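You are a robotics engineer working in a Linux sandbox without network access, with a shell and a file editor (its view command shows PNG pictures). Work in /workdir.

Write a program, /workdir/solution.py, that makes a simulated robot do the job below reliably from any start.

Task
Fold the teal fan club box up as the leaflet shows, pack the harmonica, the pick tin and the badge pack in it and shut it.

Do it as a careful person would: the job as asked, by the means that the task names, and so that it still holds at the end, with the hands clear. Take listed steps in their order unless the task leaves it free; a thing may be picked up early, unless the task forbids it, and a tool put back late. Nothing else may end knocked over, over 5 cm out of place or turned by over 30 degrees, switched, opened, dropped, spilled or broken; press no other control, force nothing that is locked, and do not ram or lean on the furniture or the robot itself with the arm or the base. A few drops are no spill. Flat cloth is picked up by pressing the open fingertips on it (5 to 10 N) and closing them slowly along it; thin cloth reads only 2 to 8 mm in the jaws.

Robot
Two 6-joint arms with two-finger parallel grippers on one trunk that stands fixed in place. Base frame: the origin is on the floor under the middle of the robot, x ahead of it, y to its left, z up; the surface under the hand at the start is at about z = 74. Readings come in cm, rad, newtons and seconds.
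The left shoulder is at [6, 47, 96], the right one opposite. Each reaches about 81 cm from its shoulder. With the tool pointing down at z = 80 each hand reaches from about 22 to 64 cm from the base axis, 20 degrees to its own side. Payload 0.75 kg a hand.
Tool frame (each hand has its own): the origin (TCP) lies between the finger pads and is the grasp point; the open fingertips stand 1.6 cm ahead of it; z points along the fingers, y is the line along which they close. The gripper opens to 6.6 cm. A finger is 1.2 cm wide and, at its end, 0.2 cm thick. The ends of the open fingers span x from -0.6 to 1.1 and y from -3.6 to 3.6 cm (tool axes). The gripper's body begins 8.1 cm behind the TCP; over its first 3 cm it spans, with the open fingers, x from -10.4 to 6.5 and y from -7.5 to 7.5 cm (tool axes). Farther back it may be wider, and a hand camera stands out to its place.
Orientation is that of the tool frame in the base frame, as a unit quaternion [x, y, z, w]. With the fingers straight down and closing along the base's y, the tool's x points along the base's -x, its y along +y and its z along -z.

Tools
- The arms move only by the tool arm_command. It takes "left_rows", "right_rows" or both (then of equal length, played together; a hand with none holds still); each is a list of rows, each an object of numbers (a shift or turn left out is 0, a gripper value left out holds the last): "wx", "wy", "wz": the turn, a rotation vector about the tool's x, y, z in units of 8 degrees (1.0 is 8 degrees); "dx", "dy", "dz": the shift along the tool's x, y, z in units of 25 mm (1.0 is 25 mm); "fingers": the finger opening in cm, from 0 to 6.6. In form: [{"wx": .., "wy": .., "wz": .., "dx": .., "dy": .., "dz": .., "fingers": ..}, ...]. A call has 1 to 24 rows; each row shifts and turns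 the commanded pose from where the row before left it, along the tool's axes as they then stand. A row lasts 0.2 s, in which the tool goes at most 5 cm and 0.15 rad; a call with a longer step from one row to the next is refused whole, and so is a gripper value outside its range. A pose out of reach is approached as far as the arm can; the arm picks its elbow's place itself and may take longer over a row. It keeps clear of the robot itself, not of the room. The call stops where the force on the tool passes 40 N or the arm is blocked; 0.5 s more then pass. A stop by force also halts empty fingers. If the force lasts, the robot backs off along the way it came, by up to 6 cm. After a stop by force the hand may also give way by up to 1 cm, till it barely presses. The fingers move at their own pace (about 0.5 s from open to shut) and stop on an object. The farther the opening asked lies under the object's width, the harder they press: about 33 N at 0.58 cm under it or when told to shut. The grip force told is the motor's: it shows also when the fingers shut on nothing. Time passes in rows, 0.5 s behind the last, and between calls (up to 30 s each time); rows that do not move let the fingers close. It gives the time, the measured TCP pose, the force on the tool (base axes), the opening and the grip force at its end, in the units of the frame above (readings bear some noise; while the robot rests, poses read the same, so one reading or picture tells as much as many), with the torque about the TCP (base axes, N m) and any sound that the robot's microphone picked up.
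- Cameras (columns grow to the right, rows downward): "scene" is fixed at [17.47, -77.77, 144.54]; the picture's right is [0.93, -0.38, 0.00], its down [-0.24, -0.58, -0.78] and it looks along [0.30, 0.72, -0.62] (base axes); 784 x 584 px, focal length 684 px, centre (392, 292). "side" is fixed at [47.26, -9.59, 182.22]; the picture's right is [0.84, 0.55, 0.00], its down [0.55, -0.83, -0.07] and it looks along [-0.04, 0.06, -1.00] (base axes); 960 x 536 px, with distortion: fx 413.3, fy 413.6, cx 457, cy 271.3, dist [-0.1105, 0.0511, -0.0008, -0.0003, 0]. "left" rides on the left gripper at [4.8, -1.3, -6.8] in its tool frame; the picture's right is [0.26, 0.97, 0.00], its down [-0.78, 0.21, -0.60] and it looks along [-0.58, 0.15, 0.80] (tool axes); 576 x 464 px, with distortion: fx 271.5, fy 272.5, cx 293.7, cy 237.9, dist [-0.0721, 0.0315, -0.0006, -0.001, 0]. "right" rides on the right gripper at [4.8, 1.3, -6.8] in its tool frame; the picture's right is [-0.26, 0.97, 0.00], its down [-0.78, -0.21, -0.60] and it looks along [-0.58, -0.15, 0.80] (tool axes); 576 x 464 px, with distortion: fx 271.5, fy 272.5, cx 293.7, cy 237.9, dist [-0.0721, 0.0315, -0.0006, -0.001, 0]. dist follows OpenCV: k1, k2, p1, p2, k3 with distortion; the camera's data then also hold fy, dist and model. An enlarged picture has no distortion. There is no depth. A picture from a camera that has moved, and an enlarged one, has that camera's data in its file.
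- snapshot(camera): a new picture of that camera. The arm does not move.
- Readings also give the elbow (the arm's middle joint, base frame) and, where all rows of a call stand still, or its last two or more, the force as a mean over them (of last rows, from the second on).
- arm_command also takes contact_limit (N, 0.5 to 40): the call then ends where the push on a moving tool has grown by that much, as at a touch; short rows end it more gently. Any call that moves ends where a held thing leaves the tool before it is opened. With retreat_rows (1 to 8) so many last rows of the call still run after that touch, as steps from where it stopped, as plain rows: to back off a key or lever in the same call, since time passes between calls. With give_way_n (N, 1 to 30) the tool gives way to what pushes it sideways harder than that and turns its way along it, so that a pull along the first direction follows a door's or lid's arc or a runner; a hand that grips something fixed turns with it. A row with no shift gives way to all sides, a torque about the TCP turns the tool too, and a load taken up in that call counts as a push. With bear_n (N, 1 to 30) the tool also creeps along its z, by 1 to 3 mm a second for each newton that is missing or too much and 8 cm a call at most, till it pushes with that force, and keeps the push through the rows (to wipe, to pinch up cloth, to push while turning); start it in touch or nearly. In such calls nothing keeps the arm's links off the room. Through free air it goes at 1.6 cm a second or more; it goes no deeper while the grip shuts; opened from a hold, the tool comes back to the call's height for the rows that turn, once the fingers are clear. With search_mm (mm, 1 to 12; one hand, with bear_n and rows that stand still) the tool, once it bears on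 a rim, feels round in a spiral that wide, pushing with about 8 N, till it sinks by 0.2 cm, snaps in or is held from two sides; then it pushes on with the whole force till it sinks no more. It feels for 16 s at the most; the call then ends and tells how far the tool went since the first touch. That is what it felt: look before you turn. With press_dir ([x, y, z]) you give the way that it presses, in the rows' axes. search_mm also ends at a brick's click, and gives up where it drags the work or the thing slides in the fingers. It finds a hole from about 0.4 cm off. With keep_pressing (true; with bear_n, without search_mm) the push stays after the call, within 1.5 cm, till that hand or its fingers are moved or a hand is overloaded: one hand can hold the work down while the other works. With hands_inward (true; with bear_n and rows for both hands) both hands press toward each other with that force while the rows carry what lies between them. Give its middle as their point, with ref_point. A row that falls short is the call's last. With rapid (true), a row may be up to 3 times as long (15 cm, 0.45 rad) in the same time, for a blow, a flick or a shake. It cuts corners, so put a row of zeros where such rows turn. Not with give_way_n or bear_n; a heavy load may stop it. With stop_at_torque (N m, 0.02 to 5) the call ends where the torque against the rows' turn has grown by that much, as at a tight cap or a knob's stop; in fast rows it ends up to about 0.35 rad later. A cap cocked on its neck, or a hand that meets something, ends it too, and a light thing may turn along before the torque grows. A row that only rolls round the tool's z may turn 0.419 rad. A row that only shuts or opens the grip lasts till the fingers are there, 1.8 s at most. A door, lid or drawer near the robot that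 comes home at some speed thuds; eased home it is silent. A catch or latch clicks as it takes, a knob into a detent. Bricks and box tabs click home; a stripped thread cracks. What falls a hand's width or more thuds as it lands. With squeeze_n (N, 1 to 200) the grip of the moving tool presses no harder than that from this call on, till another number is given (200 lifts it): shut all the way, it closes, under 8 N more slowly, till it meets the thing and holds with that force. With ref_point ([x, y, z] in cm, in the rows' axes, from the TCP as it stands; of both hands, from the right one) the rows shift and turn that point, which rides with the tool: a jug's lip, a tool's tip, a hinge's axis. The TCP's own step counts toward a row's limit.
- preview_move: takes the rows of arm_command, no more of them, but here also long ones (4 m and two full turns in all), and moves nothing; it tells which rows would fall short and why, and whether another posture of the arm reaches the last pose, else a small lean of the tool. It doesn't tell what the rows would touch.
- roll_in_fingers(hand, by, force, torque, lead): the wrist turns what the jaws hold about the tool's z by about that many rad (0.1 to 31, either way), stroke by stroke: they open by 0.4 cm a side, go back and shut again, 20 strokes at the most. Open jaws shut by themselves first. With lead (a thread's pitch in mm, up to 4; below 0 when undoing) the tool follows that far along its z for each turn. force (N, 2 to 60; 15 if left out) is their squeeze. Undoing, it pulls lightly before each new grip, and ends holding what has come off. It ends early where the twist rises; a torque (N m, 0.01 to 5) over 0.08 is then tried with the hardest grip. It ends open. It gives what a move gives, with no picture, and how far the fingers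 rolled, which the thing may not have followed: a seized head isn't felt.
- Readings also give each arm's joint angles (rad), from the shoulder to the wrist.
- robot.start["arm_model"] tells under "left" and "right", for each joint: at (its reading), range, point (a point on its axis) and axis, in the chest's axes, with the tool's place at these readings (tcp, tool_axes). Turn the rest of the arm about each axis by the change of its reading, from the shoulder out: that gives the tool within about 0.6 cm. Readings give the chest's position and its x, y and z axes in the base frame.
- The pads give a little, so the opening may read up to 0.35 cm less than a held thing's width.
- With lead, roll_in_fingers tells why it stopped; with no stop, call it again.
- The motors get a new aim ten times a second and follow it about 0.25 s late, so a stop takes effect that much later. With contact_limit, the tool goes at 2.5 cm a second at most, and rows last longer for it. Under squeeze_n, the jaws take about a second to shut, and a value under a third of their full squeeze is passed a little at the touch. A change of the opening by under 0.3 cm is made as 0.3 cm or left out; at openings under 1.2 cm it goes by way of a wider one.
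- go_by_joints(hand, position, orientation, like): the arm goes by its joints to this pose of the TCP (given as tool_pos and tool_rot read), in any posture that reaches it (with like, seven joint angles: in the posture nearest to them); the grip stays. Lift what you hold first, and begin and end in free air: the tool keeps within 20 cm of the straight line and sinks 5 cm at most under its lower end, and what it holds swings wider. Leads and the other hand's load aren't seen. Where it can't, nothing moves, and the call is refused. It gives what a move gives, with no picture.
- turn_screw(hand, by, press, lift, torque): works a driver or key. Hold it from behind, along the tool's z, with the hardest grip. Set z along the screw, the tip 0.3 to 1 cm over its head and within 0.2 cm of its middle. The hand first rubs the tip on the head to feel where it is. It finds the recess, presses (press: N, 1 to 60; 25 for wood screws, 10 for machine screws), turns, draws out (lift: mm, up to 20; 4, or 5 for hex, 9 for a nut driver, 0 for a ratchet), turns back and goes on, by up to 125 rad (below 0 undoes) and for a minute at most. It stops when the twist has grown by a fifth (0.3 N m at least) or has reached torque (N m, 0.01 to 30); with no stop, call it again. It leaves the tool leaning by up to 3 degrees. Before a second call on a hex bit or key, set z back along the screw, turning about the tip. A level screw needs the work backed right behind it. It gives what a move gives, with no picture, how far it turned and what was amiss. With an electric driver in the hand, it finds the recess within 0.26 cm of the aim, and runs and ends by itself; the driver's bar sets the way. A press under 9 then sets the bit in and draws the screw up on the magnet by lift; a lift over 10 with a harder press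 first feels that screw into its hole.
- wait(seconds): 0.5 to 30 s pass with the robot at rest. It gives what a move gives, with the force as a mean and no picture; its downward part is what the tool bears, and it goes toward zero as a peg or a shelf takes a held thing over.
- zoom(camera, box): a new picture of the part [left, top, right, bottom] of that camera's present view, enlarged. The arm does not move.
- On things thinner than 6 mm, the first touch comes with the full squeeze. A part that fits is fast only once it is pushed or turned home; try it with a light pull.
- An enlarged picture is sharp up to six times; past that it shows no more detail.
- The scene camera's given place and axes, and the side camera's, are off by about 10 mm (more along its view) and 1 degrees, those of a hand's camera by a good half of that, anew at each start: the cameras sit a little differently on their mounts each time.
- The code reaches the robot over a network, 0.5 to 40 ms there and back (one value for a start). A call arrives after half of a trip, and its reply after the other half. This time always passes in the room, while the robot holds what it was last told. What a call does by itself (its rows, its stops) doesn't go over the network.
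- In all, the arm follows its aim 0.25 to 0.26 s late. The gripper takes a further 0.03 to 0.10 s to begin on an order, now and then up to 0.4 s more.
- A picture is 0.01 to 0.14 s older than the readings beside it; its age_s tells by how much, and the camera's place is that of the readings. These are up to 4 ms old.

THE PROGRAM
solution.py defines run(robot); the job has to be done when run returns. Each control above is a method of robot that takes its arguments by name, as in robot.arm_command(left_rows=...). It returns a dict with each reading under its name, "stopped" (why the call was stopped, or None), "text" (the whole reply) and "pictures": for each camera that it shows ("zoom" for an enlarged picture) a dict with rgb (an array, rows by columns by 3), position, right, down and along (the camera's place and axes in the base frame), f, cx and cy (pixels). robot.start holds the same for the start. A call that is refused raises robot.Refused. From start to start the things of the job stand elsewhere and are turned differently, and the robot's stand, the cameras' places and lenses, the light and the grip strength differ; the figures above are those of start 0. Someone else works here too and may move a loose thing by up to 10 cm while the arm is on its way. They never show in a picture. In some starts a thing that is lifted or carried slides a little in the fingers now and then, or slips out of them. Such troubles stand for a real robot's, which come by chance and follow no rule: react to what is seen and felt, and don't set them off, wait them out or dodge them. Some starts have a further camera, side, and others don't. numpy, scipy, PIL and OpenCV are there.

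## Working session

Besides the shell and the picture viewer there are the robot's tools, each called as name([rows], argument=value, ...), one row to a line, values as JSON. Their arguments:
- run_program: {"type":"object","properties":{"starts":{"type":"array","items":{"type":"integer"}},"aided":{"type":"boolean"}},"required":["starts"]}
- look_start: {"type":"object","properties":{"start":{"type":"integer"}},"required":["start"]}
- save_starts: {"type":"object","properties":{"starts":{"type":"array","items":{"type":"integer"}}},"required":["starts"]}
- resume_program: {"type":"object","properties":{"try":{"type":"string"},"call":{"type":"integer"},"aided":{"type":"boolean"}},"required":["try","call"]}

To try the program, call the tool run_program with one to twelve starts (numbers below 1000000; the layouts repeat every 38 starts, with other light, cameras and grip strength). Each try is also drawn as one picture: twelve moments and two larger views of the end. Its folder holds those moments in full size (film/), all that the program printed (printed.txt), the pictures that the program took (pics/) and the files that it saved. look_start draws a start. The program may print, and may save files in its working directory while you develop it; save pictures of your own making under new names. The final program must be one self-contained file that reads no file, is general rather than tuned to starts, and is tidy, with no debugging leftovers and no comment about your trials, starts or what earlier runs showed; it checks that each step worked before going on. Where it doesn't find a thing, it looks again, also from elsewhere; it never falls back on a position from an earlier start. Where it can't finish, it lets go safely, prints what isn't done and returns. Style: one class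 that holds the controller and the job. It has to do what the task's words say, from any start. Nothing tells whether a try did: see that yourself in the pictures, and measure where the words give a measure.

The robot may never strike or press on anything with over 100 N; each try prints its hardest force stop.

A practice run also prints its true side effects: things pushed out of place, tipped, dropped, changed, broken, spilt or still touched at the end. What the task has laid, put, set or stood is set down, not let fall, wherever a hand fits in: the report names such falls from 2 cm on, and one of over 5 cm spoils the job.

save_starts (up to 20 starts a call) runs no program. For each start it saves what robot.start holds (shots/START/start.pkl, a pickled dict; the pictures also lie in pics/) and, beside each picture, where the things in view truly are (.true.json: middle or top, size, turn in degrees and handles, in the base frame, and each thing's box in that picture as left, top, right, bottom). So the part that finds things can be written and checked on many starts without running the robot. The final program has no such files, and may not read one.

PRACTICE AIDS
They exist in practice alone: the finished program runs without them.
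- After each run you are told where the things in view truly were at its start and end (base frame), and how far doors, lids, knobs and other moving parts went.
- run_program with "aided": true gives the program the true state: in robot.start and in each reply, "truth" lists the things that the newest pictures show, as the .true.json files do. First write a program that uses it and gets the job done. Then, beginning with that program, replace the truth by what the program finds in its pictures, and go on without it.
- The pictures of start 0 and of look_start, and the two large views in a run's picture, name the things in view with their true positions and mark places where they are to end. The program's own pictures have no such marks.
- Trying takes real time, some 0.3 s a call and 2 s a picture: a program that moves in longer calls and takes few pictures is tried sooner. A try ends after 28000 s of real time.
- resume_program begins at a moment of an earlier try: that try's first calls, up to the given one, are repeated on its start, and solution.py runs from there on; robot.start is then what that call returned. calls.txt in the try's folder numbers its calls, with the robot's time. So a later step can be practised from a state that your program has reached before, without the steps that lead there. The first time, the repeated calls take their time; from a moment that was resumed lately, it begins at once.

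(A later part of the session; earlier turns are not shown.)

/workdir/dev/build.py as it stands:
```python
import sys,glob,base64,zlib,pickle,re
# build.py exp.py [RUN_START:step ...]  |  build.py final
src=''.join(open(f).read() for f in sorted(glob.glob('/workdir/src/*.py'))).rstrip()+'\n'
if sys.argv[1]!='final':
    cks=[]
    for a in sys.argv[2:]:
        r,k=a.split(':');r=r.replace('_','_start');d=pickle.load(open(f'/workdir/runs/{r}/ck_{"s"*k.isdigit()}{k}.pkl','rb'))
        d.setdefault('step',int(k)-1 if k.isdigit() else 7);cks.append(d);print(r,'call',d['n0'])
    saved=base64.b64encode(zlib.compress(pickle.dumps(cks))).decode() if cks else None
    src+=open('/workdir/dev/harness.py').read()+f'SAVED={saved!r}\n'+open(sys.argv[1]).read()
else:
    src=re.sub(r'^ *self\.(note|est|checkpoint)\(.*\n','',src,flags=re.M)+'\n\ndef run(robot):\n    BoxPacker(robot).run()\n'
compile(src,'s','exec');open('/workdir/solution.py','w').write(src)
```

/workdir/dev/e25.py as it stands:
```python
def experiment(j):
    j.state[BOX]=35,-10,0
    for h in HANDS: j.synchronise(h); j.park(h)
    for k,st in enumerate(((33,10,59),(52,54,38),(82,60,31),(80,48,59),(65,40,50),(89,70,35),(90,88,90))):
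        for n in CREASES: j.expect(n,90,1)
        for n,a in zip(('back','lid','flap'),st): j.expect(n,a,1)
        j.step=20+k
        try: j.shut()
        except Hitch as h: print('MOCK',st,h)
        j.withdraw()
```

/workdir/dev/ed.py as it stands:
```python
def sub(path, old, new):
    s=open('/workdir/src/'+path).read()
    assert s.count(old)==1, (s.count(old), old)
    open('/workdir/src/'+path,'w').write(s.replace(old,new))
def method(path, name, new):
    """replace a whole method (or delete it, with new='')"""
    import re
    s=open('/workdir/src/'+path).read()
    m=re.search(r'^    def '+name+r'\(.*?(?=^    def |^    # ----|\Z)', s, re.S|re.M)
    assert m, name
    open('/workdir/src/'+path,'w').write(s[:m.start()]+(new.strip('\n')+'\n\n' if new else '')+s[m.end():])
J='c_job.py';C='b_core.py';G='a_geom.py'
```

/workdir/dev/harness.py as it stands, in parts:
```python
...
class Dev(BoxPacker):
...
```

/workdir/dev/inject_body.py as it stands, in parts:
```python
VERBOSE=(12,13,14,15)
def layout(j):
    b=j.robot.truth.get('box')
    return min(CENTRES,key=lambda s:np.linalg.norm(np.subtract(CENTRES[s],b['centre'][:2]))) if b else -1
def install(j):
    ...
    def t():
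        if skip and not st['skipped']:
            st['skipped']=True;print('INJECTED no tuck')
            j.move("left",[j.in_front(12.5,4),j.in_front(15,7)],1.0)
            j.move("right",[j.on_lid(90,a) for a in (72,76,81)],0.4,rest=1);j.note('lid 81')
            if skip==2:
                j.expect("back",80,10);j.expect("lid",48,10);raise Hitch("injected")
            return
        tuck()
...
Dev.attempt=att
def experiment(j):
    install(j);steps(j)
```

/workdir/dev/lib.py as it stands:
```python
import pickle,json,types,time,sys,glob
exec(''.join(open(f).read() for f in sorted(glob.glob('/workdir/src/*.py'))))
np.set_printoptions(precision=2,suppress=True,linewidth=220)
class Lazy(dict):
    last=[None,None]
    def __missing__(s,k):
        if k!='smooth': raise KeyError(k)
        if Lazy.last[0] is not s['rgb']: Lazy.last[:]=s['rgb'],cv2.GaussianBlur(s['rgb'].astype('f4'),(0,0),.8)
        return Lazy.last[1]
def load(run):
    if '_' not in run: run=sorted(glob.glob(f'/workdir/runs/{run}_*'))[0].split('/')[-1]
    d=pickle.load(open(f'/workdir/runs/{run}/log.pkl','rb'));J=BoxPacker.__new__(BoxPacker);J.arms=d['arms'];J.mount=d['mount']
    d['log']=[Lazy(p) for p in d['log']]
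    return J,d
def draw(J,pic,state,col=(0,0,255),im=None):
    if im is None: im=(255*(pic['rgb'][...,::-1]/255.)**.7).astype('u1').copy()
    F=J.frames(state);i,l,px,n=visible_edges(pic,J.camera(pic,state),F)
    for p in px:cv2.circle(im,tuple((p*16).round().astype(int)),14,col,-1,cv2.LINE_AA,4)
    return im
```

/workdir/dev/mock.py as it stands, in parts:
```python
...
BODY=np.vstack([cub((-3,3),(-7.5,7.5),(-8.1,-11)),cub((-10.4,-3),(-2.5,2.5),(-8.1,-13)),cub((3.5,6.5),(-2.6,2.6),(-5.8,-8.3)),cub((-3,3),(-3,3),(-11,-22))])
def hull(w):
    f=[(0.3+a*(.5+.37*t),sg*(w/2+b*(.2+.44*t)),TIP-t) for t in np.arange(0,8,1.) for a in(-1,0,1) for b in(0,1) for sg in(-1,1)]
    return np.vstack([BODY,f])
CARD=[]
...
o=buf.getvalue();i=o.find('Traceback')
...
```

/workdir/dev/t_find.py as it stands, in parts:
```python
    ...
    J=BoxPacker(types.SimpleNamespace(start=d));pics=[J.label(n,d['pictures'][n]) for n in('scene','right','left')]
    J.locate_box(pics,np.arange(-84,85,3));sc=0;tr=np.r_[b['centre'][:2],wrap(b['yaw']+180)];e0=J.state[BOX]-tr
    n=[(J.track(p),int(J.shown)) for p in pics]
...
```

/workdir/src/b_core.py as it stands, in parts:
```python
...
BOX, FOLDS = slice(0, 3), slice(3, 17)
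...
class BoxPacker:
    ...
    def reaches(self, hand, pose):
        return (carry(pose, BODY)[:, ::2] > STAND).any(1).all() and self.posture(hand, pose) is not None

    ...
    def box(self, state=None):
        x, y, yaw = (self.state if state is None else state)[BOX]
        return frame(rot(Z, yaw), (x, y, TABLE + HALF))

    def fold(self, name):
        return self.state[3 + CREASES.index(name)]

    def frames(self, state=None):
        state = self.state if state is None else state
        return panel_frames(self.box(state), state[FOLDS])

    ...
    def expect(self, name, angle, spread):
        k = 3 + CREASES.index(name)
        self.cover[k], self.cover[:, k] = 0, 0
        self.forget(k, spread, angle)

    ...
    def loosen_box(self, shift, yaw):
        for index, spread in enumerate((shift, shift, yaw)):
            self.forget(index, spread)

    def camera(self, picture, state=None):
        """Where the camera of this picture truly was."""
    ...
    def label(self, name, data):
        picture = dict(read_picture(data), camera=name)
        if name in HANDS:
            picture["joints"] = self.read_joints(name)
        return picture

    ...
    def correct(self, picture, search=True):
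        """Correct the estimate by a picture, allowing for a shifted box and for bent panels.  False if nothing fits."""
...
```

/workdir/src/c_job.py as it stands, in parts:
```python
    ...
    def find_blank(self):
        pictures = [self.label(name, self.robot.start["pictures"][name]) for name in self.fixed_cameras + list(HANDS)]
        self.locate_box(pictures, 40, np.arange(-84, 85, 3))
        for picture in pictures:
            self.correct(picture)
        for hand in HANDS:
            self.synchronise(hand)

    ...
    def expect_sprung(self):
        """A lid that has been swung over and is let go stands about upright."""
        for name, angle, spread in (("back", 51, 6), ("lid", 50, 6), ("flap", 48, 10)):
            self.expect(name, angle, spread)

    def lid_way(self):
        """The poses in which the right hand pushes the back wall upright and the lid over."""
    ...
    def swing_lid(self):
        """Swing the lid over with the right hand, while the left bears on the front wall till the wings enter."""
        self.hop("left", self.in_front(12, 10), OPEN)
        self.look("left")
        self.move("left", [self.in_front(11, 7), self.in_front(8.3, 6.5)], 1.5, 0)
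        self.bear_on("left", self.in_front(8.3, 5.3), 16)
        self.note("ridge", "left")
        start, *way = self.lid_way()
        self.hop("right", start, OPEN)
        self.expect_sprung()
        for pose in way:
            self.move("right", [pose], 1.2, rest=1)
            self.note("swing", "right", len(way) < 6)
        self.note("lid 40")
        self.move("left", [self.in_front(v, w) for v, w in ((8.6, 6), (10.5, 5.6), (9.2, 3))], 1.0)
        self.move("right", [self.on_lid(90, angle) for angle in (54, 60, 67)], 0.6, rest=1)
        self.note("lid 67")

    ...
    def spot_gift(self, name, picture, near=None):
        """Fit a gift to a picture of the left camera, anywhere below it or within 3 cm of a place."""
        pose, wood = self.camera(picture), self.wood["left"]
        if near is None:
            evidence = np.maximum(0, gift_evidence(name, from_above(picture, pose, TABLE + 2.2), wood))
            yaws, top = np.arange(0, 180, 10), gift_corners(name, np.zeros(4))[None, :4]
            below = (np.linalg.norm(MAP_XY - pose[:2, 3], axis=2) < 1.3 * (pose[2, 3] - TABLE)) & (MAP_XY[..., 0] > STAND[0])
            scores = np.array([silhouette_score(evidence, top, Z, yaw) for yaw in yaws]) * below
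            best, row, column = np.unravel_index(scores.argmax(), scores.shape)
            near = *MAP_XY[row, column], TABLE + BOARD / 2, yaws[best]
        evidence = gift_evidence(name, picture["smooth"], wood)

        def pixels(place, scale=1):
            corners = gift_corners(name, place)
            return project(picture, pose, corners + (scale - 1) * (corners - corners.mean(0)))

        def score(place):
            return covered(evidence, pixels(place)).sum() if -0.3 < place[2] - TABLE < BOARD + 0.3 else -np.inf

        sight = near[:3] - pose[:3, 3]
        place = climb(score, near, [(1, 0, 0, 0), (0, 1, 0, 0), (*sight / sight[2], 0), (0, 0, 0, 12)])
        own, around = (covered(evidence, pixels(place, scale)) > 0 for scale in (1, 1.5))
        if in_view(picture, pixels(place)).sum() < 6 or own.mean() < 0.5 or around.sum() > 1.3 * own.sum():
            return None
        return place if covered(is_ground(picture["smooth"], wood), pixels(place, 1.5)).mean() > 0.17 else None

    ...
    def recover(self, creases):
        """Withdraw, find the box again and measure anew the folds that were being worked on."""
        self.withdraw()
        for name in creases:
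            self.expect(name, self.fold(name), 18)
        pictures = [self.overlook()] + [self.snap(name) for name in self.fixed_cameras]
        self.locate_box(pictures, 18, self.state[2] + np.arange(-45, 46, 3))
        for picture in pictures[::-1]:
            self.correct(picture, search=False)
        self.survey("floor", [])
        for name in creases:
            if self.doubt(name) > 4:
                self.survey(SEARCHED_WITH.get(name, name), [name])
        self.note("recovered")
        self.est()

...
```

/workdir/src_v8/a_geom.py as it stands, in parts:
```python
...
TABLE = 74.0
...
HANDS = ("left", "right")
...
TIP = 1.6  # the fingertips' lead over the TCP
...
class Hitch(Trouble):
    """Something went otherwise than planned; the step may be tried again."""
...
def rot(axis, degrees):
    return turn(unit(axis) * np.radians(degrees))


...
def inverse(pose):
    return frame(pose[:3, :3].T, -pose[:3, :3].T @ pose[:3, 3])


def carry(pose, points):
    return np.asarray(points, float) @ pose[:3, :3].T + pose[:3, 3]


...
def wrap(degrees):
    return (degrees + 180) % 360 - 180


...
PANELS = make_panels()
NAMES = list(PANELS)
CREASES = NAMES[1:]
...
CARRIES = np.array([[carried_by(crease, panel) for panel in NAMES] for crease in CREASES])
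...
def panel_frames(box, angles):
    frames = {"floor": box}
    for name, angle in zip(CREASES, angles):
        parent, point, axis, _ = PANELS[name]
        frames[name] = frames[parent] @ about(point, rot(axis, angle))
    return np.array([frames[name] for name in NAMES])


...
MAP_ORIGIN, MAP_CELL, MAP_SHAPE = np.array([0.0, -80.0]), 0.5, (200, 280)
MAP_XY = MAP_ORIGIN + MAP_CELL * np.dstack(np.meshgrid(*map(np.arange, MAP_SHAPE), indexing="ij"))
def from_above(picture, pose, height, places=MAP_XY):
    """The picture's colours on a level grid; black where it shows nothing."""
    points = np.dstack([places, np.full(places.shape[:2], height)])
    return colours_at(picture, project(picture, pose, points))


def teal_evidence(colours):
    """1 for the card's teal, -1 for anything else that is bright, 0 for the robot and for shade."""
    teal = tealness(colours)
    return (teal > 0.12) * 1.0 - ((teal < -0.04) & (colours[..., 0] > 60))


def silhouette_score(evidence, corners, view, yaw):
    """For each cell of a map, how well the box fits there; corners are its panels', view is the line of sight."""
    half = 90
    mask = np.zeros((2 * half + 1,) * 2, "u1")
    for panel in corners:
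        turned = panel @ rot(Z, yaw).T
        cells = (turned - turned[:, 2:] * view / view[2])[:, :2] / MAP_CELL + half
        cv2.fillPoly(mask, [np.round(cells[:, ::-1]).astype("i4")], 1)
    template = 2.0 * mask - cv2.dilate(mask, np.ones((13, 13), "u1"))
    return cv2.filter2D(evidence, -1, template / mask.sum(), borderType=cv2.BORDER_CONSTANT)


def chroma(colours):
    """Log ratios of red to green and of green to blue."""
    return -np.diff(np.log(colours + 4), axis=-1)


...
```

```bash
cd /workdir; cat > /tmp/ed3.py <<'E'
exec(open('/workdir/dev/ed.py').read())
method(C,'locate_box','''
    def locate_box(self, pictures, radius, swing):
        """Find the box, folded as estimated, within radius and swing of its estimated place, the nearer the likelier."""
        corners = [carry(pose, np.column_stack([PANELS[name][3], np.zeros(len(PANELS[name][3]))]))
                   for name, pose in zip(NAMES, panel_frames(np.eye(4), self.state[FOLDS]))]
        steady = ~(CARRIES[CREASES.index("back")] & (self.fold("back") > 10))
        gaps, turns = np.linalg.norm(MAP_XY - self.state[:2], axis=2) / radius, np.arange(-swing, swing + 1, 3)
        scores = np.where(gaps < 1, -0.35 * gaps, -np.inf) - 0.15 * abs(turns[:, None, None]) / swing
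        for picture in pictures:
            pose = self.camera(picture)
            evidence = cv2.morphologyEx(teal_evidence(from_above(picture, pose, TABLE)), cv2.MORPH_CLOSE, np.ones((15, 15)))
            for score, yaw in zip(scores, self.state[2] + turns):
                view = (self.box() - pose)[:3, 3]
                score += silhouette_score(evidence, silhouette(itertools.compress(corners, steady), view, yaw),
                                          silhouette(corners, view, yaw))
        best, row, column = np.unravel_index(scores.argmax(), scores.shape)
        self.cover[BOX], self.cover[:, BOX] = 0, 0
        self.state[BOX] = *MAP_XY[row, column], self.state[2] + turns[best]
        self.loosen_box(2.5, 4)
''')
s=open('/workdir/src/'+G).read()
a=s.index('def silhouette_score');b=s.index('def chroma')
s=s[:a]+'''def silhouette(faces, view, yaw):
    """The map cells that these faces hide, round the place that the line of sight (view) leads to."""
    half = 90
    mask = np.zeros((2 * half + 1,) * 2, "u1")
    for corners in faces:
        turned = corners @ rot(Z, yaw).T
        shadow = turned - turned[:, 2:] * (turned + view) / np.minimum(turned[:, 2:] + view[2], -5)
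        cv2.fillPoly(mask, [np.round(shadow[:, 1::-1] / MAP_CELL + half).astype("i4")], 1)
    return mask


def silhouette_score(evidence, sure, whole):
    """For each cell of a map, how well a silhouette fits there: evidence in its sure part, and none round that."""
    template = 1.0 * sure - (cv2.dilate(sure, np.ones((13, 13), "u1")) > whole)
    return cv2.filter2D(evidence, -1, template / sure.sum(), borderType=cv2.BORDER_CONSTANT)


'''+s[b:]
open('/workdir/src/'+G,'w').write(s)
sub(J,'self.locate_box(pictures, 40, np.arange(-84, 85, 3))','self.locate_box(pictures, 40, 84)')
sub(J,'self.locate_box(pictures, 18, self.state[2] + np.arange(-45, 46, 3))','self.locate_box(pictures, 18, 45)')
sub(J,'''            scores = np.array([silhouette_score(evidence, top, Z, yaw) for yaw in yaws]) * below
''','''            masks = [silhouette(top, -Z, yaw) for yaw in yaws]
            scores = np.array([silhouette_score(evidence, mask, mask) for mask in masks]) * below
''')
E
python3 /tmp/ed3.py; cat dev/t_find.py; ls shots | tr '\n' ' '
```

```text
import pickle,json,types,time,sys
src=open('src/a_geom.py').read()+open('src/b_core.py').read();exec(src)
np.set_printoptions(precision=2,suppress=True,linewidth=200)
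for s in range(20):
    d=pickle.load(open(f'shots/{s}/start.pkl','rb'));t0=time.time()
    b=[o for o in json.load(open(f'shots/{s}/pics/000_scene.true.json'))['things'] if o['name']=='teal fan club box'][0]
    J=BoxPacker(types.SimpleNamespace(start=d));pics=[J.label(n,d['pictures'][n]) for n in('scene','right','left')]
    J.locate_box(pics,np.arange(-84,85,3));sc=0;tr=np.r_[b['centre'][:2],wrap(b['yaw']+180)];e0=J.state[BOX]-tr
    n=[(J.track(p),int(J.shown)) for p in pics]
    print(s,round(sc,2),e0,n,J.state[BOX]-tr,np.sqrt(np.diag(J.cover))[:3],round(time.time()-t0,1), abs(J.posture('right',J.read_pose('right'))-J.read_joints('right')).max().round(3),abs(J.posture('left',J.read_pose('left'))-J.read_joints('left')).max().round(3))
0 1 10 11 12 13 14 15 16 17 18 19 2 3 4 5 6 7 8 9 
```

```bash
cd /workdir; cat > dev/t_find.py <<'E'
import sys;sys.path.insert(0,'/workdir/dev')
from lib import *
for s in range(20):
    d=pickle.load(open(f'shots/{s}/start.pkl','rb'));t0=time.time()
    b=[o for o in json.load(open(f'shots/{s}/pics/000_scene.true.json'))['things'] if o['name']=='teal fan club box'][0]
    J=BoxPacker(types.SimpleNamespace(start=d));pics=[J.label(n,d['pictures'][n]) for n in J.fixed_cameras+list(HANDS)]
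    J.locate_box(pics,40,84);tr=np.r_[b['centre'][:2],wrap(b['yaw']+180)];e0=J.state[BOX]-tr;t1=time.time()-t0
    n=[J.correct(p) for p in pics]
    print(s,e0,n,J.state[BOX]-tr,round(t1,1))
E
python3 dev/t_find.py; python3 dev/build.py dev/e25.py; sed -i 's/((33,10,59),(52,54,38),(82,60,31),(80,48,59),(65,40,50),(89,70,35),(90,88,90))/((33,10,59),(52,54,38),(45,35,50),(50,25,55))/' dev/e25.py;  python3 dev/build.py dev/e25.py; python3 dev/mock.py 0 21 | tail -30
```

```text
0 [-1.3  1.1  0. ] [True, True, True, True] [ 0.12  0.26 -0.17] 1.3
1 [-0.8  0.3  1. ] [True, True, True, True] [1.06 0.41 0.06] 1.4
2 [0.7 0.3 0. ] [True, True, True, True] [1.02 0.28 0.19] 1.3
3 [ 0.5 -0.2  0. ] [True, True, True, True] [-0.31  0.66 -0.08] 1.3
4 [-0.6 -0.8  1. ] [True, True, True, True] [ 0.53 -0.26  0.13] 1.4
5 [1.4 0.9 1. ] [True, True, True, True] [ 0.5   0.16 -0.02] 1.3
6 [-0.2  1.3  0. ] [True, True, True, True] [-0.    0.28 -0.32] 1.3
7 [0.9 1.  4. ] [True, True, True, True] [ 0.26  0.28 -0.13] 1.4
8 [-0.6 -0.5  1. ] [True, True, True, True] [ 0.75 -0.5   0.29] 1.3
9 [-0.3 -0.1 -2. ] [True, True, True, True] [ 0.73  0.61 -0.18] 1.2
10 [1.2 0.9 1. ] [True, True, True, True] [-0.05  0.37 -0.29] 1.3
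11 [ 1.2 -0.2 -1. ] [True, True, True, True] [ 0.69 -0.01 -0.29] 1.3
12 [-0.5 -1.7 -2. ] [True, True, True, True] [ 0.24 -0.16 -0.19] 1.4
13 [0.4 1.  1. ] [True, True, True, True] [0.65 0.87 0.32] 1.4
14 [-0.7 -0.7  0. ] [True, True, True, True] [ 0.7  -0.12 -0.33] 1.4
15 [ 0.9 -0.5 -2. ] [True, True, True, True] [ 0.58  0.38 -0.79] 1.3
16 [0.1 1.  1. ] [True, True, True, True] [ 0.05  0.43 -0.03] 1.3
17 [-0.7  0.  -2. ] [True, True, True, True] [ 1.17 -0.05 -0.76] 1.3
18 [-0.5 -0.3  1. ] [True, True, True, True] [-0.09  0.17  0.27] 1.3
19 [ 0.5 -1.7  0. ] [True, True, True, True] [-0.18  0.02 -0.32] 1.3
MOCK call 56 after swing [99.    9.11  5.7   0.08  4.69]
MOCK call 57 after swing [99.    9.51  7.12  0.07  4.69]
MOCK call 58 after swing [99.   10.05  7.59  0.16  4.69]
MOCK call 59 after swing [99.   10.25  7.59  0.05  4.69]
MOCK call 60 after lid 40 [99.   10.25  5.35  0.08  2.45]
MOCK call 61 after lid 40 [99.   10.25  5.35  0.05  2.45]
MOCK call 62 after lid 67 [ 4.99 10.25  5.62  0.1   2.72]
MOCK call 63 after lid 67 [ 4.14 10.39  9.17  0.1   6.27]
MOCK call 64 after tucked [ 3.96 10.4   9.2   0.06  6.3 ]
MOCK call 65 after lid 80 [ 4.96 10.44  9.33  0.09  6.43]
MOCK call 66 after lid 80 [99.   10.44  9.41  0.16  6.44]
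MOCK call 67 after lid 81 [99.    9.91  9.41  0.1   6.44]
MOCK call 69 after press 0 [99.    9.9   9.41  0.12  6.44]
MOCK call 70 after press 0 [99.   10.44  9.41  0.14  6.44]
ok 150 217
hands/stand/table/card/items {20: [4.0, 9.0, 5.3, 0.1, 2.4], 21: [4.0, 8.7, 5.3, 0.1, 2.4], 22: [4.0, 8.7, 5.3, 0.1, 2.4], 23: [4.0, 9.0, 5.3, 0.1, 2.4]}
```

```bash
cd /workdir; cat > /tmp/cl.py <<'E'
import sys;sys.path.insert(0,'/workdir/dev')
from lib import *
from scipy.spatial import cKDTree
src=open('/workdir/dev/mock.py').read();exec(src[src.index('def cub'):src.index('JOB=[]')])
d=pickle.load(open('shots/0/start.pkl','rb'));J=BoxPacker(types.SimpleNamespace(start=d));J.state[BOX]=35,-10,0
for n in CREASES: J.expect(n,90,1)
J.expect_sprung()
for lid in (35,52):
  J.expect('lid',lid,1);way=J.lid_way()
  for pose,back in zip(way,(51,51,90,90,90,90)):
    J.expect('back',back,1);C=cKDTree(np.vstack([carry(f,c) for f,c in zip(J.frames(),CARD)]))
    print(lid,back,carry(inverse(J.box())@pose,(.25,0,TIP)),'body',C.query(carry(pose,BODY))[0].min().round(2),'fingers',C.query(carry(pose,hull(6.6)[len(BODY):]))[0].min().round(2),J.reaches('right',pose))
    J.expect('back',51,1)
E
python3 /tmp/cl.py
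```

```text
35 51 [ -0. -22.   4.] body 8.61 fingers 9.69 True
35 51 [ -0. -13.   4.] body 0.15 fingers 0.72 True
35 90 [-0.  -9.3  4. ] body 4.77 fingers 0.19 True
35 90 [-0.  -9.3  5.4] body 5.57 fingers 0.58 True
35 90 [-0.   -7.29  6.49] body 1.69 fingers 0.08 True
35 90 [-0.   -1.77 10.8 ] body 1.03 fingers 0.2 True
52 51 [ -0. -22.   4.] body 11.28 fingers 9.75 True
52 51 [ -0. -13.   4.] body 2.51 fingers 0.83 True
52 90 [-0.  -9.3  4. ] body 6.67 fingers 0.19 True
52 90 [-0.  -9.3  5.4] body 7.77 fingers 0.68 True
52 90 [-0.   -7.29  6.49] body 4.97 fingers 0.22 True
52 90 [-0.   -1.77 10.8 ] body 5.15 fingers 0.22 True
```

```bash
cd /workdir; for r in 068 069 070 071; do for f in runs/${r}_*/printed.txt; do grep -E "^(see|fold|crease|raise|lock|pack|shut)[a-z ]*: " $f | uniq | sed "s|^|$(basename $(dirname $f)) |" ; done; done | grep -v "071_start\(76\|78\|79\|83\|87\).*\(shut\|flap\)" | cut -c1-120; ls runs | tail -50 | tr '\n' ' '
```

```text
069_start18 fold the far wing: the box is not as expected
069_start19 fold the near wing: the near wing panel does not stay upright
069_start3 shut the lid: the right hand was stopped
069_start4 shut the lid: the right hand was stopped
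070_start40 fold the far wing: the far wing panel could not be raised
070_start41 pack the harmonica: the fingers did not get down beside the harmonica
070_start56 fold the flap: the box is not as expected
071_start76 pack the harmonica: the left hand was stopped
071_start77 pack the harmonica: the left hand was stopped
071_start78 pack the harmonica: the left hand was stopped
071_start79 pack the pick tin: the pick tin slipped out of the fingers
071_start80 pack the pick tin: the left hand was stopped
071_start81 pack the pick tin: the left hand was stopped
071_start83 fold up the sides: the box is not as expected
071_start83 pack the badge pack: the left hand was stopped
071_start84 pack the badge pack: the left hand was stopped
071_start88 fold up the sides: the box is not as expected
071_start88 pack the harmonica: the harmonica slipped out of the fingers
071_start90 shut the lid: injected
066_start10 067_start0 067_start1 067_start11 067_start12 067_start13 067_start14 067_start15 067_start16 067_start2 067_start5 067_start7 067_start8 068_start2 069_start0 069_start1 069_start10 069_start13 069_start16 069_start17 069_start18 069_start19 069_start3 069_start4 069_start6 069_start9 070_start40 070_start41 070_start42 070_start43 070_start45 070_start46 070_start49 070_start50 070_start52 070_start53 070_start56 070_start57 071_start76 071_start77 071_start78 071_start79 071_start80 071_start81 071_start83 071_start84 071_start87 071_start88 071_start90 071_start91 
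```

```bash
cd /workdir; cat > dev/plan72.py <<'E'
PLAN={0:(None,1),1:(None,2),2:(None,2),3:(None,1),4:(None,1),5:(None,2)}
FUZZ={6:[(1,'crimp',3),(4,'pushed',1),(6,'lifted',1),(11,'up',1)],7:[(1,'steered',1),(5,'pushed',2),(7,'over',1),(15,'swing',3)],
8:[(3,'rolled',2),(6,'up',1),(7,'roll (35',1),(15,'lid 67',1)],9:[(1,'slid',1),(7,'pinched',1),(9,'crimp',5),(15,'tucked',1)],
10:[(6,'pinched',1),(7,'press 12',1),(8,'rolled',2),(15,'lid 40',1)],11:[(4,'pushed',2),(7,'roll (11, 100',1),(11,'took',1),(15,'press 0',1)]}
E
python3 - <<'E'
s=open('/workdir/dev/inject_body.py').read()
s=s.replace("VERBOSE=(12,13,14,15)","VERBOSE=(11,15)")
s=s.replace('''j.expect("back",80,10);j.expect("lid",48,10);raise''','raise')
s=s.replace("def experiment(j):\n    install(j);","""TODO=[]
def fuzz(s,tag,*a,old=Dev.note):
    old(s,tag,*a)
    for f in TODO:
        if f[0]==getattr(s,'step',0) and tag.startswith(f[1]):
            f[2]-=1
            if f[2]==0: raise Hitch('INJECTED at '+tag)
Dev.note=fuzz
def experiment(j):
    TODO.extend(map(list,FUZZ.get(layout(j),[])));install(j);""")
open('/workdir/dev/inject_body.py','w').write(s)
E
sed -i 's/self.note("swing", "right", len(way) < 6)/self.note("swing")/' src/c_job.py
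cat dev/centres.py dev/plan72.py dev/inject_body.py > dev/inject.py; python3 dev/build.py dev/full.py; python3 dev/mock.py 3 | tail -3 | cut -c1-900; python3 dev/build.py dev/inject.py; cat dev/centres.py | cut -c1-300
```

```text
FINAL {'front': 60, 'top': 60, 'inner': 60, 'back': 60, 'lid': 60, 'flap': 60, 'near': 60, 'near front ear': 60, 'near back ear': 60, 'near wing': 60, 'far': 60, 'far front ear': 60, 'far back ear': 60, 'far wing': 60}
ok 799 1028
hands/stand/table/card/items {1: [9.0, 0.6, 2.7, 0.7, 9.0], 4: [9.0, 5.8, 2.0, 0.1, 9.0], 5: [4.2, 1.3, 2.0, 0.1, 9.0], 7: [2.1, 1.3, 5.8, 0.1, 0.9], 10: [9.0, 1.0, 2.5, 1.8, 9.0], 15: [4.0, 9.0, 5.3, 0.1, 2.4]}
CENTRES={0: [45.3, -9.6], 1: [48.3, -11.3], 2: [39.8, -9.8], 3: [46.5, -24.8], 4: [49.1, -17.7], 5: [33.6, -16.9], 6: [43.2, -16.3], 7: [42.6, -13.0], 8: [39.6, -1.5], 9: [41.8, -7.4], 10: [44.3, -13.4], 11: [32.3, -11.8], 12: [48.5, -21.3], 13: [39.1, -14.5], 14: [44.7, -20.3], 15: [44.1, -10.5], 1
```

run_program(starts=[114,115,116,117,118,119,120,121,122,123,124,125], aided=true)

```text
start 114: the program ran to its end; ended at 1617 s after 964 calls; force stops 1, the hardest at 40 N; side effects: none; picture: runs/072_start114/film.png
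truly, at the start (base frame, cm): teal fan club box middle [45.3, -9.6, 74.2], turned -168.0 degrees; harmonica middle [32.6, 18.8, 75.8], turned -66.0 degrees; teal fan club box inside top [45.4, -9.8, 74.3], turned -168.0 degrees; pick tin middle [39.9, 22.1, 75.8], turned -66.0 degrees; badge pack middle [48.6, 26.0, 75.9], turned -66.0 degrees; picking board middle [41.3, 22.8, 74.4], turned -66.0 degrees; teal fan club box right side middle [34.9, -11.8, 74.2], turned to -0.0 degrees (shut 90.0, open 0.0); teal fan club box right front ear middle [32.6, -0.8, 74.2], turned to -0.0 degrees (shut 90.0, open 0.0); teal fan club box front wall middle [43.1, 1.3, 74.2], turned to -0.0 degrees (shut 90.0, open 0.0); teal fan club box right back ear middle [37.2, -22.7, 74.2], turned to -0.0 degrees (shut 90.0, open 0.0); teal fan club box wall top middle [42.5, 4.1, 74.2], turned to -0.0 degrees (shut 90.0, open 0.0); teal fan club box inner wall middle [41.9, 6.8, 74.2], turned to 0.0 degrees (shut 90.0, open 0.0); teal fan club box back wall middle [47.6, -20.6, 74.2], turned to -0.1 degrees (shut 90.0, open 0.0); teal fan club box left side middle [55.8, -7.4, 74.2], turned to -0.0 degrees (shut 90.0, open 0.0); teal fan club box left front ear middle [53.5, 3.6, 74.2], turned to -0.0 degrees (shut 90.0, open 0.0); teal fan club box right lid wing middle [40.5, -33.3, 74.1], turned to 0.0 degrees (shut 90.0, open 0.0)
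truly, at the end (base frame, cm): teal fan club box middle [35.6, -9.4, 74.1], turned 177.0 degrees; harmonica middle [34.7, -13.2, 75.2], turned 177.0 degrees; teal fan club box inside top [35.6, -9.5, 74.3], turned 177.0 degrees; pick tin middle [32.0, -7.4, 75.2], turned -89.0 degrees; badge pack middle [38.8, -7.5, 75.3], turned -93.0 degrees; teal fan club box right back ear middle [29.8, -17.4, 76.7], turned to 89.4 degrees (shut 90.0, open 0.0); teal fan club box back wall middle [35.1, -18.1, 76.7], turned to 87.4 degrees (shut 90.0, open 0.0); teal fan club box left back ear middle [40.5, -18.0, 76.7], turned to 89.4 degrees (shut 90.0, open 0.0); picking board middle [41.5, 22.6, 74.4], turned -65.0 degrees; teal fan club box lid middle [35.6, -10.1, 79.2], turned to 92.2 degrees (shut 90.0, open 0.0); teal fan club box right lid wing middle [27.9, -9.3, 77.3], turned to 88.6 degrees (shut 90.0, open 0.0); teal fan club box right side middle [27.4, -8.9, 76.7], turned to 89.2 degrees (shut 90.0, open 0.0); teal fan club box left lid wing middle [43.3, -10.1, 77.3], turned to 90.7 degrees (shut 90.0, open 0.0); teal fan club box left side middle [43.8, -9.8, 76.7], turned to 89.2 degrees (shut 90.0, open 0.0); teal fan club box wall top middle [36.0, -1.0, 79.2], turned to 85.2 degrees (shut 90.0, open 0.0); teal fan club box lid flap middle [36.0, -1.8, 77.2], turned to 87.4 degrees (shut 90.0, open 0.0)
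truly, parts that move: teal fan club box right side turns from 90 (shut) to 0 (open) degrees: -0 at the start, -0 to 140.1 on the way, 89.2 at the end; teal fan club box right front ear turns from 90 (shut) to 0 (open) degrees: -0 at the start, -11.5 to 135.3 on the way, 89.6 at the end; teal fan club box front wall turns from 90 (shut) to 0 (open) degrees: -0 at the start, -0.6 to 95.4 on the way, 89.4 at the end; teal fan club box right back ear turns from 90 (shut) to 0 (open) degrees: -0 at the start, -11.5 to 139.7 on the way, 89.4 at the end; teal fan club box wall top turns from 90 (shut) to 0 (open) degrees: -0 at the start, -2.3 to 94.5 on the way, 85.2 at the end; teal fan club box inner wall turns from 90 (shut) to 0 (open) degrees: 0 at the start, -0.4 to 124.6 on the way, 94 at the end; teal fan club box back wall turns from 90 (shut) to 0 (open) degrees: -0.1 at the start, -0.9 to 90.5 on the way, 87.4 at the end; teal fan club box left side turns from 90 (shut) to 0 (open) degrees: -0 at the start, -0 to 145 on the way, 89.2 at the end

start 115: the program ran to its end; ended at 1454 s after 837 calls; force stops 3, the hardest at 44 N; side effects: none; picture: runs/072_start115/film.png
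truly, at the start (base frame, cm): teal fan club box middle [48.3, -11.3, 74.1], turned -178.0 degrees; harmonica middle [40.1, 33.4, 75.8], turned -152.0 degrees; teal fan club box inside top [48.3, -11.5, 74.3], turned -178.0 degrees; pick tin middle [43.8, 26.3, 75.8], turned -152.0 degrees; badge pack middle [48.2, 17.9, 75.9], turned -152.0 degrees; picking board middle [44.5, 25.0, 74.4], turned -152.0 degrees; teal fan club box right side middle [37.6, -11.7, 74.1], turned to -0.0 degrees (shut 90.0, open 0.0); teal fan club box right front ear middle [37.2, -0.4, 74.1], turned to -0.0 degrees (shut 90.0, open 0.0); teal fan club box right back ear middle [38.0, -22.8, 74.1], turned to 0.0 degrees (shut 90.0, open 0.0); teal fan club box front wall middle [47.9, -0.1, 74.1], turned to -0.0 degrees (shut 90.0, open 0.0); teal fan club box wall top middle [47.8, 2.7, 74.1], turned to -0.0 degrees (shut 90.0, open 0.0); teal fan club box inner wall middle [47.7, 5.5, 74.1], turned to 0.0 degrees (shut 90.0, open 0.0); teal fan club box back wall middle [48.7, -22.5, 74.1], turned to -0.0 degrees (shut 90.0, open 0.0); teal fan club box right lid wing middle [39.4, -33.8, 74.1], turned to 0.0 degrees (shut 90.0, open 0.0); teal fan club box left side middle [58.9, -10.9, 74.1], turned to -0.0 degrees (shut 90.0, open 0.0); teal fan club box left front ear middle [58.5, 0.3, 74.1], turned to -0.0 degrees (shut 90.0, open 0.0)
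truly, at the end (base frame, cm): teal fan club box middle [35.0, -10.4, 74.1], turned 178.0 degrees; harmonica middle [34.8, -15.8, 75.2], turned -2.0 degrees; teal fan club box inside top [35.0, -10.6, 74.3], turned 178.0 degrees; pick tin middle [32.0, -8.4, 75.2], turned 89.0 degrees; badge pack middle [38.4, -9.0, 75.3], turned 88.0 degrees; teal fan club box right back ear middle [29.4, -18.6, 76.7], turned to 89.4 degrees (shut 90.0, open 0.0); teal fan club box back wall middle [34.7, -19.2, 76.7], turned to 87.5 degrees (shut 90.0, open 0.0); teal fan club box left back ear middle [40.1, -19.0, 76.7], turned to 89.4 degrees (shut 90.0, open 0.0); teal fan club box lid middle [35.0, -11.1, 79.1], turned to 92.8 degrees (shut 90.0, open 0.0); picking board middle [44.5, 25.0, 74.4], turned -152.0 degrees; teal fan club box right lid wing middle [27.3, -10.5, 77.2], turned to 89.2 degrees (shut 90.0, open 0.0); teal fan club box right side middle [26.9, -10.1, 76.7], turned to 89.3 degrees (shut 90.0, open 0.0); teal fan club box left lid wing middle [42.7, -11.1, 77.2], turned to 91.9 degrees (shut 90.0, open 0.0); teal fan club box left side middle [43.2, -10.7, 76.7], turned to 89.3 degrees (shut 90.0, open 0.0); teal fan club box wall top middle [35.4, -2.1, 79.2], turned to 89.9 degrees (shut 90.0, open 0.0); teal fan club box lid flap middle [35.3, -2.9, 77.0], turned to 86.9 degrees (shut 90.0, open 0.0)
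truly, parts that move: teal fan club box right side turns from 90 (shut) to 0 (open) degrees: -0 at the start, -0 to 143.6 on the way, 89.3 at the end; teal fan club box right front ear turns from 90 (shut) to 0 (open) degrees: -0 at the start, -20.6 to 141.9 on the way, 89.6 at the end; teal fan club box right back ear turns from 90 (shut) to 0 (open) degrees: 0 at the start, -20.6 to 139.9 on the way, 89.4 at the end; teal fan club box front wall turns from 90 (shut) to 0 (open) degrees: -0 at the start, -2.6 to 93.1 on the way, 89.4 at the end; teal fan club box wall top turns from 90 (shut) to 0 (open) degrees: -0 at the start, -3.9 to 94 on the way, 89.9 at the end; teal fan club box inner wall turns from 90 (shut) to 0 (open) degrees: 0 at the start, -0.1 to 123.9 on the way, 89.3 at the end; teal fan club box back wall turns from 90 (shut) to 0 (open) degrees: -0 at the start, -0.7 to 90.5 on the way, 87.5 at the end; teal fan club box right lid wing turns from 90 (shut) to 0 (open) degrees: 0 at the start, 0 to 150.7 on the way, 89.2 at the end

start 116: the program ran to its end; ended at 1610 s after 940 calls; force stops 5, the hardest at 48 N; side effects: none; picture: runs/072_start116/film.png
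truly, at the start (base frame, cm): teal fan club box middle [39.8, -9.8, 74.1], turned 174.0 degrees; harmonica middle [49.1, 19.6, 75.8], turned 95.0 degrees; teal fan club box inside top [39.8, -9.9, 74.3], turned 174.0 degrees; pick tin middle [41.1, 18.8, 75.8], turned 95.0 degrees; badge pack middle [31.6, 18.0, 75.9], turned 95.0 degrees; teal fan club box right side middle [29.2, -8.7, 74.1], turned to -0.0 degrees (shut 90.0, open 0.0); teal fan club box right front ear middle [30.3, 2.5, 74.1], turned to -0.0 degrees (shut 90.0, open 0.0); teal fan club box front wall middle [40.9, 1.3, 74.1], turned to -0.0 degrees (shut 90.0, open 0.0); teal fan club box wall top middle [41.2, 4.2, 74.1], turned to -0.0 degrees (shut 90.0, open 0.0); teal fan club box inner wall middle [41.5, 7.0, 74.1], turned to 0.0 degrees (shut 90.0, open 0.0); picking board middle [39.6, 18.7, 74.4], turned 95.0 degrees; teal fan club box right back ear middle [28.1, -19.8, 74.1], turned to 0.0 degrees (shut 90.0, open 0.0); teal fan club box back wall middle [38.7, -20.9, 74.1], turned to -0.0 degrees (shut 90.0, open 0.0); teal fan club box left side middle [50.4, -10.8, 74.1], turned to -0.0 degrees (shut 90.0, open 0.0); teal fan club box left front ear middle [51.5, 0.4, 74.1], turned to -0.0 degrees (shut 90.0, open 0.0); teal fan club box left back ear middle [49.3, -21.9, 74.1], turned to 0.0 degrees (shut 90.0, open 0.0)
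truly, at the end (base frame, cm): teal fan club box middle [34.4, -10.9, 74.1], turned 176.0 degrees; harmonica middle [32.9, -15.7, 75.2], turned 176.0 degrees; teal fan club box inside top [34.4, -11.1, 74.3], turned 176.0 degrees; pick tin middle [31.5, -9.0, 75.2], turned 90.0 degrees; badge pack middle [38.0, -9.3, 75.3], turned -93.0 degrees; teal fan club box right back ear middle [28.5, -18.8, 76.7], turned to 89.9 degrees (shut 90.0, open 0.0); teal fan club box back wall middle [33.9, -19.6, 76.7], turned to 87.8 degrees (shut 90.0, open 0.0); teal fan club box left back ear middle [39.3, -19.6, 76.7], turned to 89.4 degrees (shut 90.0, open 0.0); teal fan club box lid middle [34.4, -11.6, 79.2], turned to 92.0 degrees (shut 90.0, open 0.0); picking board middle [39.6, 18.7, 74.4], turned 95.0 degrees; teal fan club box right lid wing middle [26.8, -10.7, 77.2], turned to 91.0 degrees (shut 90.0, open 0.0); teal fan club box right side middle [26.3, -10.4, 76.7], turned to 89.2 degrees (shut 90.0, open 0.0); teal fan club box left lid wing middle [42.1, -11.7, 77.2], turned to 90.8 degrees (shut 90.0, open 0.0); teal fan club box left side middle [42.6, -11.4, 76.7], turned to 89.2 degrees (shut 90.0, open 0.0); teal fan club box wall top middle [35.0, -2.6, 79.2], turned to 79.2 degrees (shut 90.0, open 0.0); teal fan club box lid flap middle [34.9, -3.4, 77.2], turned to 87.8 degrees (shut 90.0, open 0.0)
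truly, parts that move: teal fan club box right side turns from 90 (shut) to 0 (open) degrees: -0 at the start, -0 to 141.7 on the way, 89.2 at the end; teal fan club box right front ear turns from 90 (shut) to 0 (open) degrees: -0 at the start, -14.8 to 134.4 on the way, 89.6 at the end; teal fan club box front wall turns from 90 (shut) to 0 (open) degrees: -0 at the start, -0.8 to 93.7 on the way, 89.5 at the end; teal fan club box wall top turns from 90 (shut) to 0 (open) degrees: -0 at the start, -2.5 to 94.4 on the way, 79.2 at the end; teal fan club box inner wall turns from 90 (shut) to 0 (open) degrees: 0 at the start, -0.1 to 122.5 on the way, 99.8 at the end; teal fan club box right back ear turns from 90 (shut) to 0 (open) degrees: 0 at the start, -14.7 to 132.8 on the way, 89.9 at the end; teal fan club box back wall turns from 90 (shut) to 0 (open) degrees: -0 at the start, -1.4 to 90.5 on the way, 87.8 at the end; teal fan club box left side turns from 90 (shut) to 0 (open) degrees: -0 at the start, -0 to 141.4 on the way, 89.2 at the end

start 117: the program ran to its end; ended at 1767 s after 1091 calls; force stops 2, the hardest at 46 N; side effects: none; picture: runs/072_start117/film.png
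truly, at the start (base frame, cm): teal fan club box middle [46.5, -24.8, 74.1], turned -156.0 degrees; harmonica middle [38.6, 9.6, 75.8], turned -75.0 degrees; teal fan club box inside top [46.5, -25.0, 74.3], turned -156.0 degrees; pick tin middle [46.3, 11.6, 75.8], turned -75.0 degrees; badge pack middle [55.5, 14.0, 75.9], turned -75.0 degrees; teal fan club box right front ear middle [32.2, -18.8, 74.1], turned to -0.0 degrees (shut 90.0, open 0.0); teal fan club box inner wall middle [39.6, -9.4, 74.1], turned to 0.0 degrees (shut 90.0, open 0.0); teal fan club box wall top middle [40.8, -12.0, 74.1], turned to -0.0 degrees (shut 90.0, open 0.0); teal fan club box front wall middle [41.9, -14.6, 74.1], turned to -0.0 degrees (shut 90.0, open 0.0); picking board middle [47.8, 12.0, 74.4], turned -75.0 degrees; teal fan club box right side middle [36.7, -29.1, 74.1], turned to -0.0 degrees (shut 90.0, open 0.0); teal fan club box left front ear middle [51.6, -10.2, 74.1], turned to -0.0 degrees (shut 90.0, open 0.0)
truly, at the end (base frame, cm): teal fan club box middle [35.0, -10.6, 74.1], turned -179.0 degrees; harmonica middle [34.5, -16.0, 75.2], turned 1.0 degrees; teal fan club box inside top [35.0, -10.8, 74.3], turned -179.0 degrees; pick tin middle [31.8, -9.0, 75.2], turned -88.0 degrees; badge pack middle [38.3, -8.8, 75.3], turned -90.0 degrees; teal fan club box lid flap middle [35.0, -16.9, 95.7], turned to -4.1 degrees (shut 90.0, open 0.0); teal fan club box lid middle [35.1, -19.9, 85.9], turned to 55.0 degrees (shut 90.0, open 0.0); teal fan club box right lid wing middle [27.3, -18.0, 85.6], turned to 87.8 degrees (shut 90.0, open 0.0); teal fan club box left lid wing middle [42.8, -17.8, 85.6], turned to 89.6 degrees (shut 90.0, open 0.0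); teal fan club box right back ear middle [29.7, -19.2, 76.7], turned to 86.5 degrees (shut 90.0, open 0.0); teal fan club box back wall middle [35.1, -20.8, 76.2], turned to 52.6 degrees (shut 90.0, open 0.0); teal fan club box left back ear middle [40.5, -19.1, 76.7], turned to 86.5 degrees (shut 90.0, open 0.0); teal fan club box right side middle [26.8, -10.7, 76.7], turned to 89.0 degrees (shut 90.0, open 0.0); teal fan club box left side middle [43.2, -10.5, 76.7], turned to 89.0 degrees (shut 90.0, open 0.0); teal fan club box wall top middle [34.9, -2.3, 79.2], turned to 83.2 degrees (shut 90.0, open 0.0); picking board middle [47.8, 12.0, 74.4], turned -75.0 degrees
truly, parts that move: teal fan club box right front ear turns from 90 (shut) to 0 (open) degrees: -0 at the start, -8 to 134.9 on the way, 89.6 at the end; teal fan club box inner wall turns from 90 (shut) to 0 (open) degrees: 0 at the start, -0.4 to 122.1 on the way, 95.9 at the end; teal fan club box wall top turns from 90 (shut) to 0 (open) degrees: -0 at the start, -3.9 to 93.9 on the way, 83.2 at the end; teal fan club box front wall turns from 90 (shut) to 0 (open) degrees: -0 at the start, -3.5 to 95.7 on the way, 89.5 at the end; teal fan club box right side turns from 90 (shut) to 0 (open) degrees: -0 at the start, -0 to 138.4 on the way, 89 at the end; teal fan club box left front ear turns from 90 (shut) to 0 (open) degrees: -0 at the start, -22.9 to 145.5 on the way, 89.6 at the end; teal fan club box right back ear turns from 90 (shut) to 0 (open) degrees: 0 at the start, -7.9 to 135.7 on the way, 86.5 at the end; teal fan club box back wall turns from 90 (shut) to 0 (open) degrees: -0 at the start, -1 to 90.5 on the way, 52.6 at the end

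start 118: the program ran to its end; ended at 1756 s after 1071 calls; force stops 5, the hardest at 45 N; side effects: none; picture: runs/072_start118/film.png
truly, at the start (base frame, cm): teal fan club box middle [49.1, -17.7, 74.1], turned -178.0 degrees; harmonica middle [44.0, 15.0, 75.8], turned -41.0 degrees; teal fan club box inside top [49.1, -17.8, 74.3], turned -178.0 degrees; pick tin middle [49.3, 21.0, 75.8], turned -41.0 degrees; badge pack middle [55.6, 28.1, 75.9], turned -41.0 degrees; picking board middle [50.3, 22.1, 74.4], turned -41.0 degrees; teal fan club box right front ear middle [38.0, -6.9, 74.1], turned to -0.0 degrees (shut 90.0, open 0.0); teal fan club box right side middle [38.5, -18.1, 74.1], turned to -0.0 degrees (shut 90.0, open 0.0); teal fan club box front wall middle [48.7, -6.5, 74.1], turned to -0.0 degrees (shut 90.0, open 0.0); teal fan club box wall top middle [48.6, -3.7, 74.1], turned to -0.0 degrees (shut 90.0, open 0.0); teal fan club box inner wall middle [48.5, -0.9, 74.1], turned to 0.0 degrees (shut 90.0, open 0.0); teal fan club box right back ear middle [38.9, -29.2, 74.1], turned to 0.0 degrees (shut 90.0, open 0.0); teal fan club box left front ear middle [59.3, -6.0, 74.1], turned to -0.0 degrees (shut 90.0, open 0.0); teal fan club box back wall middle [49.6, -28.8, 74.1], turned to -0.0 degrees (shut 90.0, open 0.0); teal fan club box left side middle [59.8, -17.3, 74.1], turned to -0.0 degrees (shut 90.0, open 0.0); teal fan club box left back ear middle [60.2, -28.4, 74.1], turned to 0.0 degrees (shut 90.0, open 0.0)
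truly, at the end (base frame, cm): teal fan club box middle [35.9, -12.9, 74.1], turned 180.0 degrees; harmonica middle [35.6, -18.3, 75.2], turned 180.0 degrees; teal fan club box inside top [35.9, -13.0, 74.3], turned 180.0 degrees; pick tin middle [32.6, -10.9, 75.2], turned -89.0 degrees; badge pack middle [39.2, -11.0, 75.3], turned -90.0 degrees; teal fan club box lid flap middle [35.9, -19.2, 95.7], turned to -4.3 degrees (shut 90.0, open 0.0); teal fan club box lid middle [35.9, -22.1, 85.9], turned to 54.9 degrees (shut 90.0, open 0.0); teal fan club box right lid wing middle [28.1, -20.2, 85.6], turned to 87.2 degrees (shut 90.0, open 0.0); teal fan club box left lid wing middle [43.6, -20.2, 85.6], turned to 89.2 degrees (shut 90.0, open 0.0); teal fan club box right back ear middle [30.5, -21.3, 76.7], turned to 86.7 degrees (shut 90.0, open 0.0); teal fan club box back wall middle [35.9, -23.1, 76.1], turned to 52.5 degrees (shut 90.0, open 0.0); teal fan club box left back ear middle [41.2, -21.4, 76.7], turned to 86.6 degrees (shut 90.0, open 0.0); teal fan club box right side middle [27.7, -12.8, 76.7], turned to 89.2 degrees (shut 90.0, open 0.0); teal fan club box left side middle [44.1, -12.9, 76.7], turned to 89.1 degrees (shut 90.0, open 0.0); picking board middle [50.3, 22.1, 74.4], turned -41.0 degrees; teal fan club box wall top middle [35.9, -4.5, 79.2], turned to 87.1 degrees (shut 90.0, open 0.0)
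truly, parts that move: teal fan club box right front ear turns from 90 (shut) to 0 (open) degrees: -0 at the start, -16.7 to 135.7 on the way, 89.6 at the end; teal fan club box right side turns from 90 (shut) to 0 (open) degrees: -0 at the start, -0 to 142.1 on the way, 89.2 at the end; teal fan club box front wall turns from 90 (shut) to 0 (open) degrees: -0 at the start, -3.2 to 95 on the way, 89.4 at the end; teal fan club box wall top turns from 90 (shut) to 0 (open) degrees: -0 at the start, -3.5 to 94 on the way, 87.1 at the end; teal fan club box inner wall turns from 90 (shut) to 0 (open) degrees: 0 at the start, -0.1 to 123.2 on the way, 92.1 at the end; teal fan club box right back ear turns from 90 (shut) to 0 (open) degrees: 0 at the start, -16.7 to 137.2 on the way, 86.7 at the end; teal fan club box left front ear turns from 90 (shut) to 0 (open) degrees: -0 at the start, -24 to 139.8 on the way, 89.6 at the end; teal fan club box back wall turns from 90 (shut) to 0 (open) degrees: -0 at the start, -1.1 to 90.6 on the way, 52.5 at the end

start 119: the program ran to its end; ended at 1677 s after 999 calls; force stops 3, the hardest at 45 N; side effects: none; picture: runs/072_start119/film.png
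truly, at the start (base frame, cm): teal fan club box middle [33.6, -16.9, 74.1], turned 161.0 degrees; harmonica middle [46.6, 25.9, 75.8], turned 132.0 degrees; teal fan club box inside top [33.5, -17.1, 74.3], turned 161.0 degrees; pick tin middle [40.7, 20.5, 75.8], turned 132.0 degrees; badge pack middle [33.7, 14.1, 75.9], turned 132.0 degrees; picking board middle [39.6, 19.5, 74.4], turned 132.0 degrees; teal fan club box inner wall middle [39.1, -1.1, 74.1], turned to 0.0 degrees (shut 90.0, open 0.0); teal fan club box wall top middle [38.2, -3.7, 74.1], turned to -0.0 degrees (shut 90.0, open 0.0); teal fan club box right side middle [23.5, -13.4, 74.1], turned to -0.0 degrees (shut 90.0, open 0.0); teal fan club box front wall middle [37.2, -6.4, 74.1], turned to -0.0 degrees (shut 90.0, open 0.0); teal fan club box right front ear middle [27.2, -2.8, 74.1], turned to -0.0 degrees (shut 90.0, open 0.0); teal fan club box back wall middle [29.9, -27.5, 74.1], turned to -0.0 degrees (shut 90.0, open 0.0); teal fan club box left side middle [43.6, -20.4, 74.1], turned to -0.0 degrees (shut 90.0, open 0.0); teal fan club box right back ear middle [19.9, -24.0, 74.1], turned to 0.0 degrees (shut 90.0, open 0.0); teal fan club box left front ear middle [47.3, -9.8, 74.1], turned to -0.0 degrees (shut 90.0, open 0.0); teal fan club box left back ear middle [40.0, -30.9, 74.1], turned to 0.0 degrees (shut 90.0, open 0.0)
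truly, at the end (base frame, cm): teal fan club box middle [35.5, -10.3, 74.1], turned 179.0 degrees; harmonica middle [34.9, -15.4, 75.2], turned 180.0 degrees; teal fan club box inside top [35.5, -10.5, 74.3], turned 179.0 degrees; pick tin middle [32.4, -8.5, 75.2], turned 92.0 degrees; badge pack middle [38.9, -8.3, 75.3], turned -91.0 degrees; teal fan club box right back ear middle [30.0, -18.6, 76.7], turned to 89.4 degrees (shut 90.0, open 0.0); teal fan club box back wall middle [35.4, -19.1, 76.7], turned to 87.4 degrees (shut 90.0, open 0.0); teal fan club box left back ear middle [40.8, -18.7, 76.7], turned to 89.4 degrees (shut 90.0, open 0.0); teal fan club box lid middle [35.5, -11.0, 79.2], turned to 92.0 degrees (shut 90.0, open 0.0); picking board middle [39.6, 19.5, 74.4], turned 132.0 degrees; teal fan club box right lid wing middle [27.8, -10.5, 77.3], turned to 88.8 degrees (shut 90.0, open 0.0); teal fan club box right side middle [27.4, -10.2, 76.7], turned to 89.2 degrees (shut 90.0, open 0.0); teal fan club box left lid wing middle [43.2, -10.8, 77.3], turned to 90.8 degrees (shut 90.0, open 0.0); teal fan club box left side middle [43.7, -10.4, 76.7], turned to 89.2 degrees (shut 90.0, open 0.0); teal fan club box wall top middle [35.7, -2.0, 79.2], turned to 83.8 degrees (shut 90.0, open 0.0); teal fan club box lid flap middle [35.7, -2.8, 77.3], turned to 87.6 degrees (shut 90.0, open 0.0)
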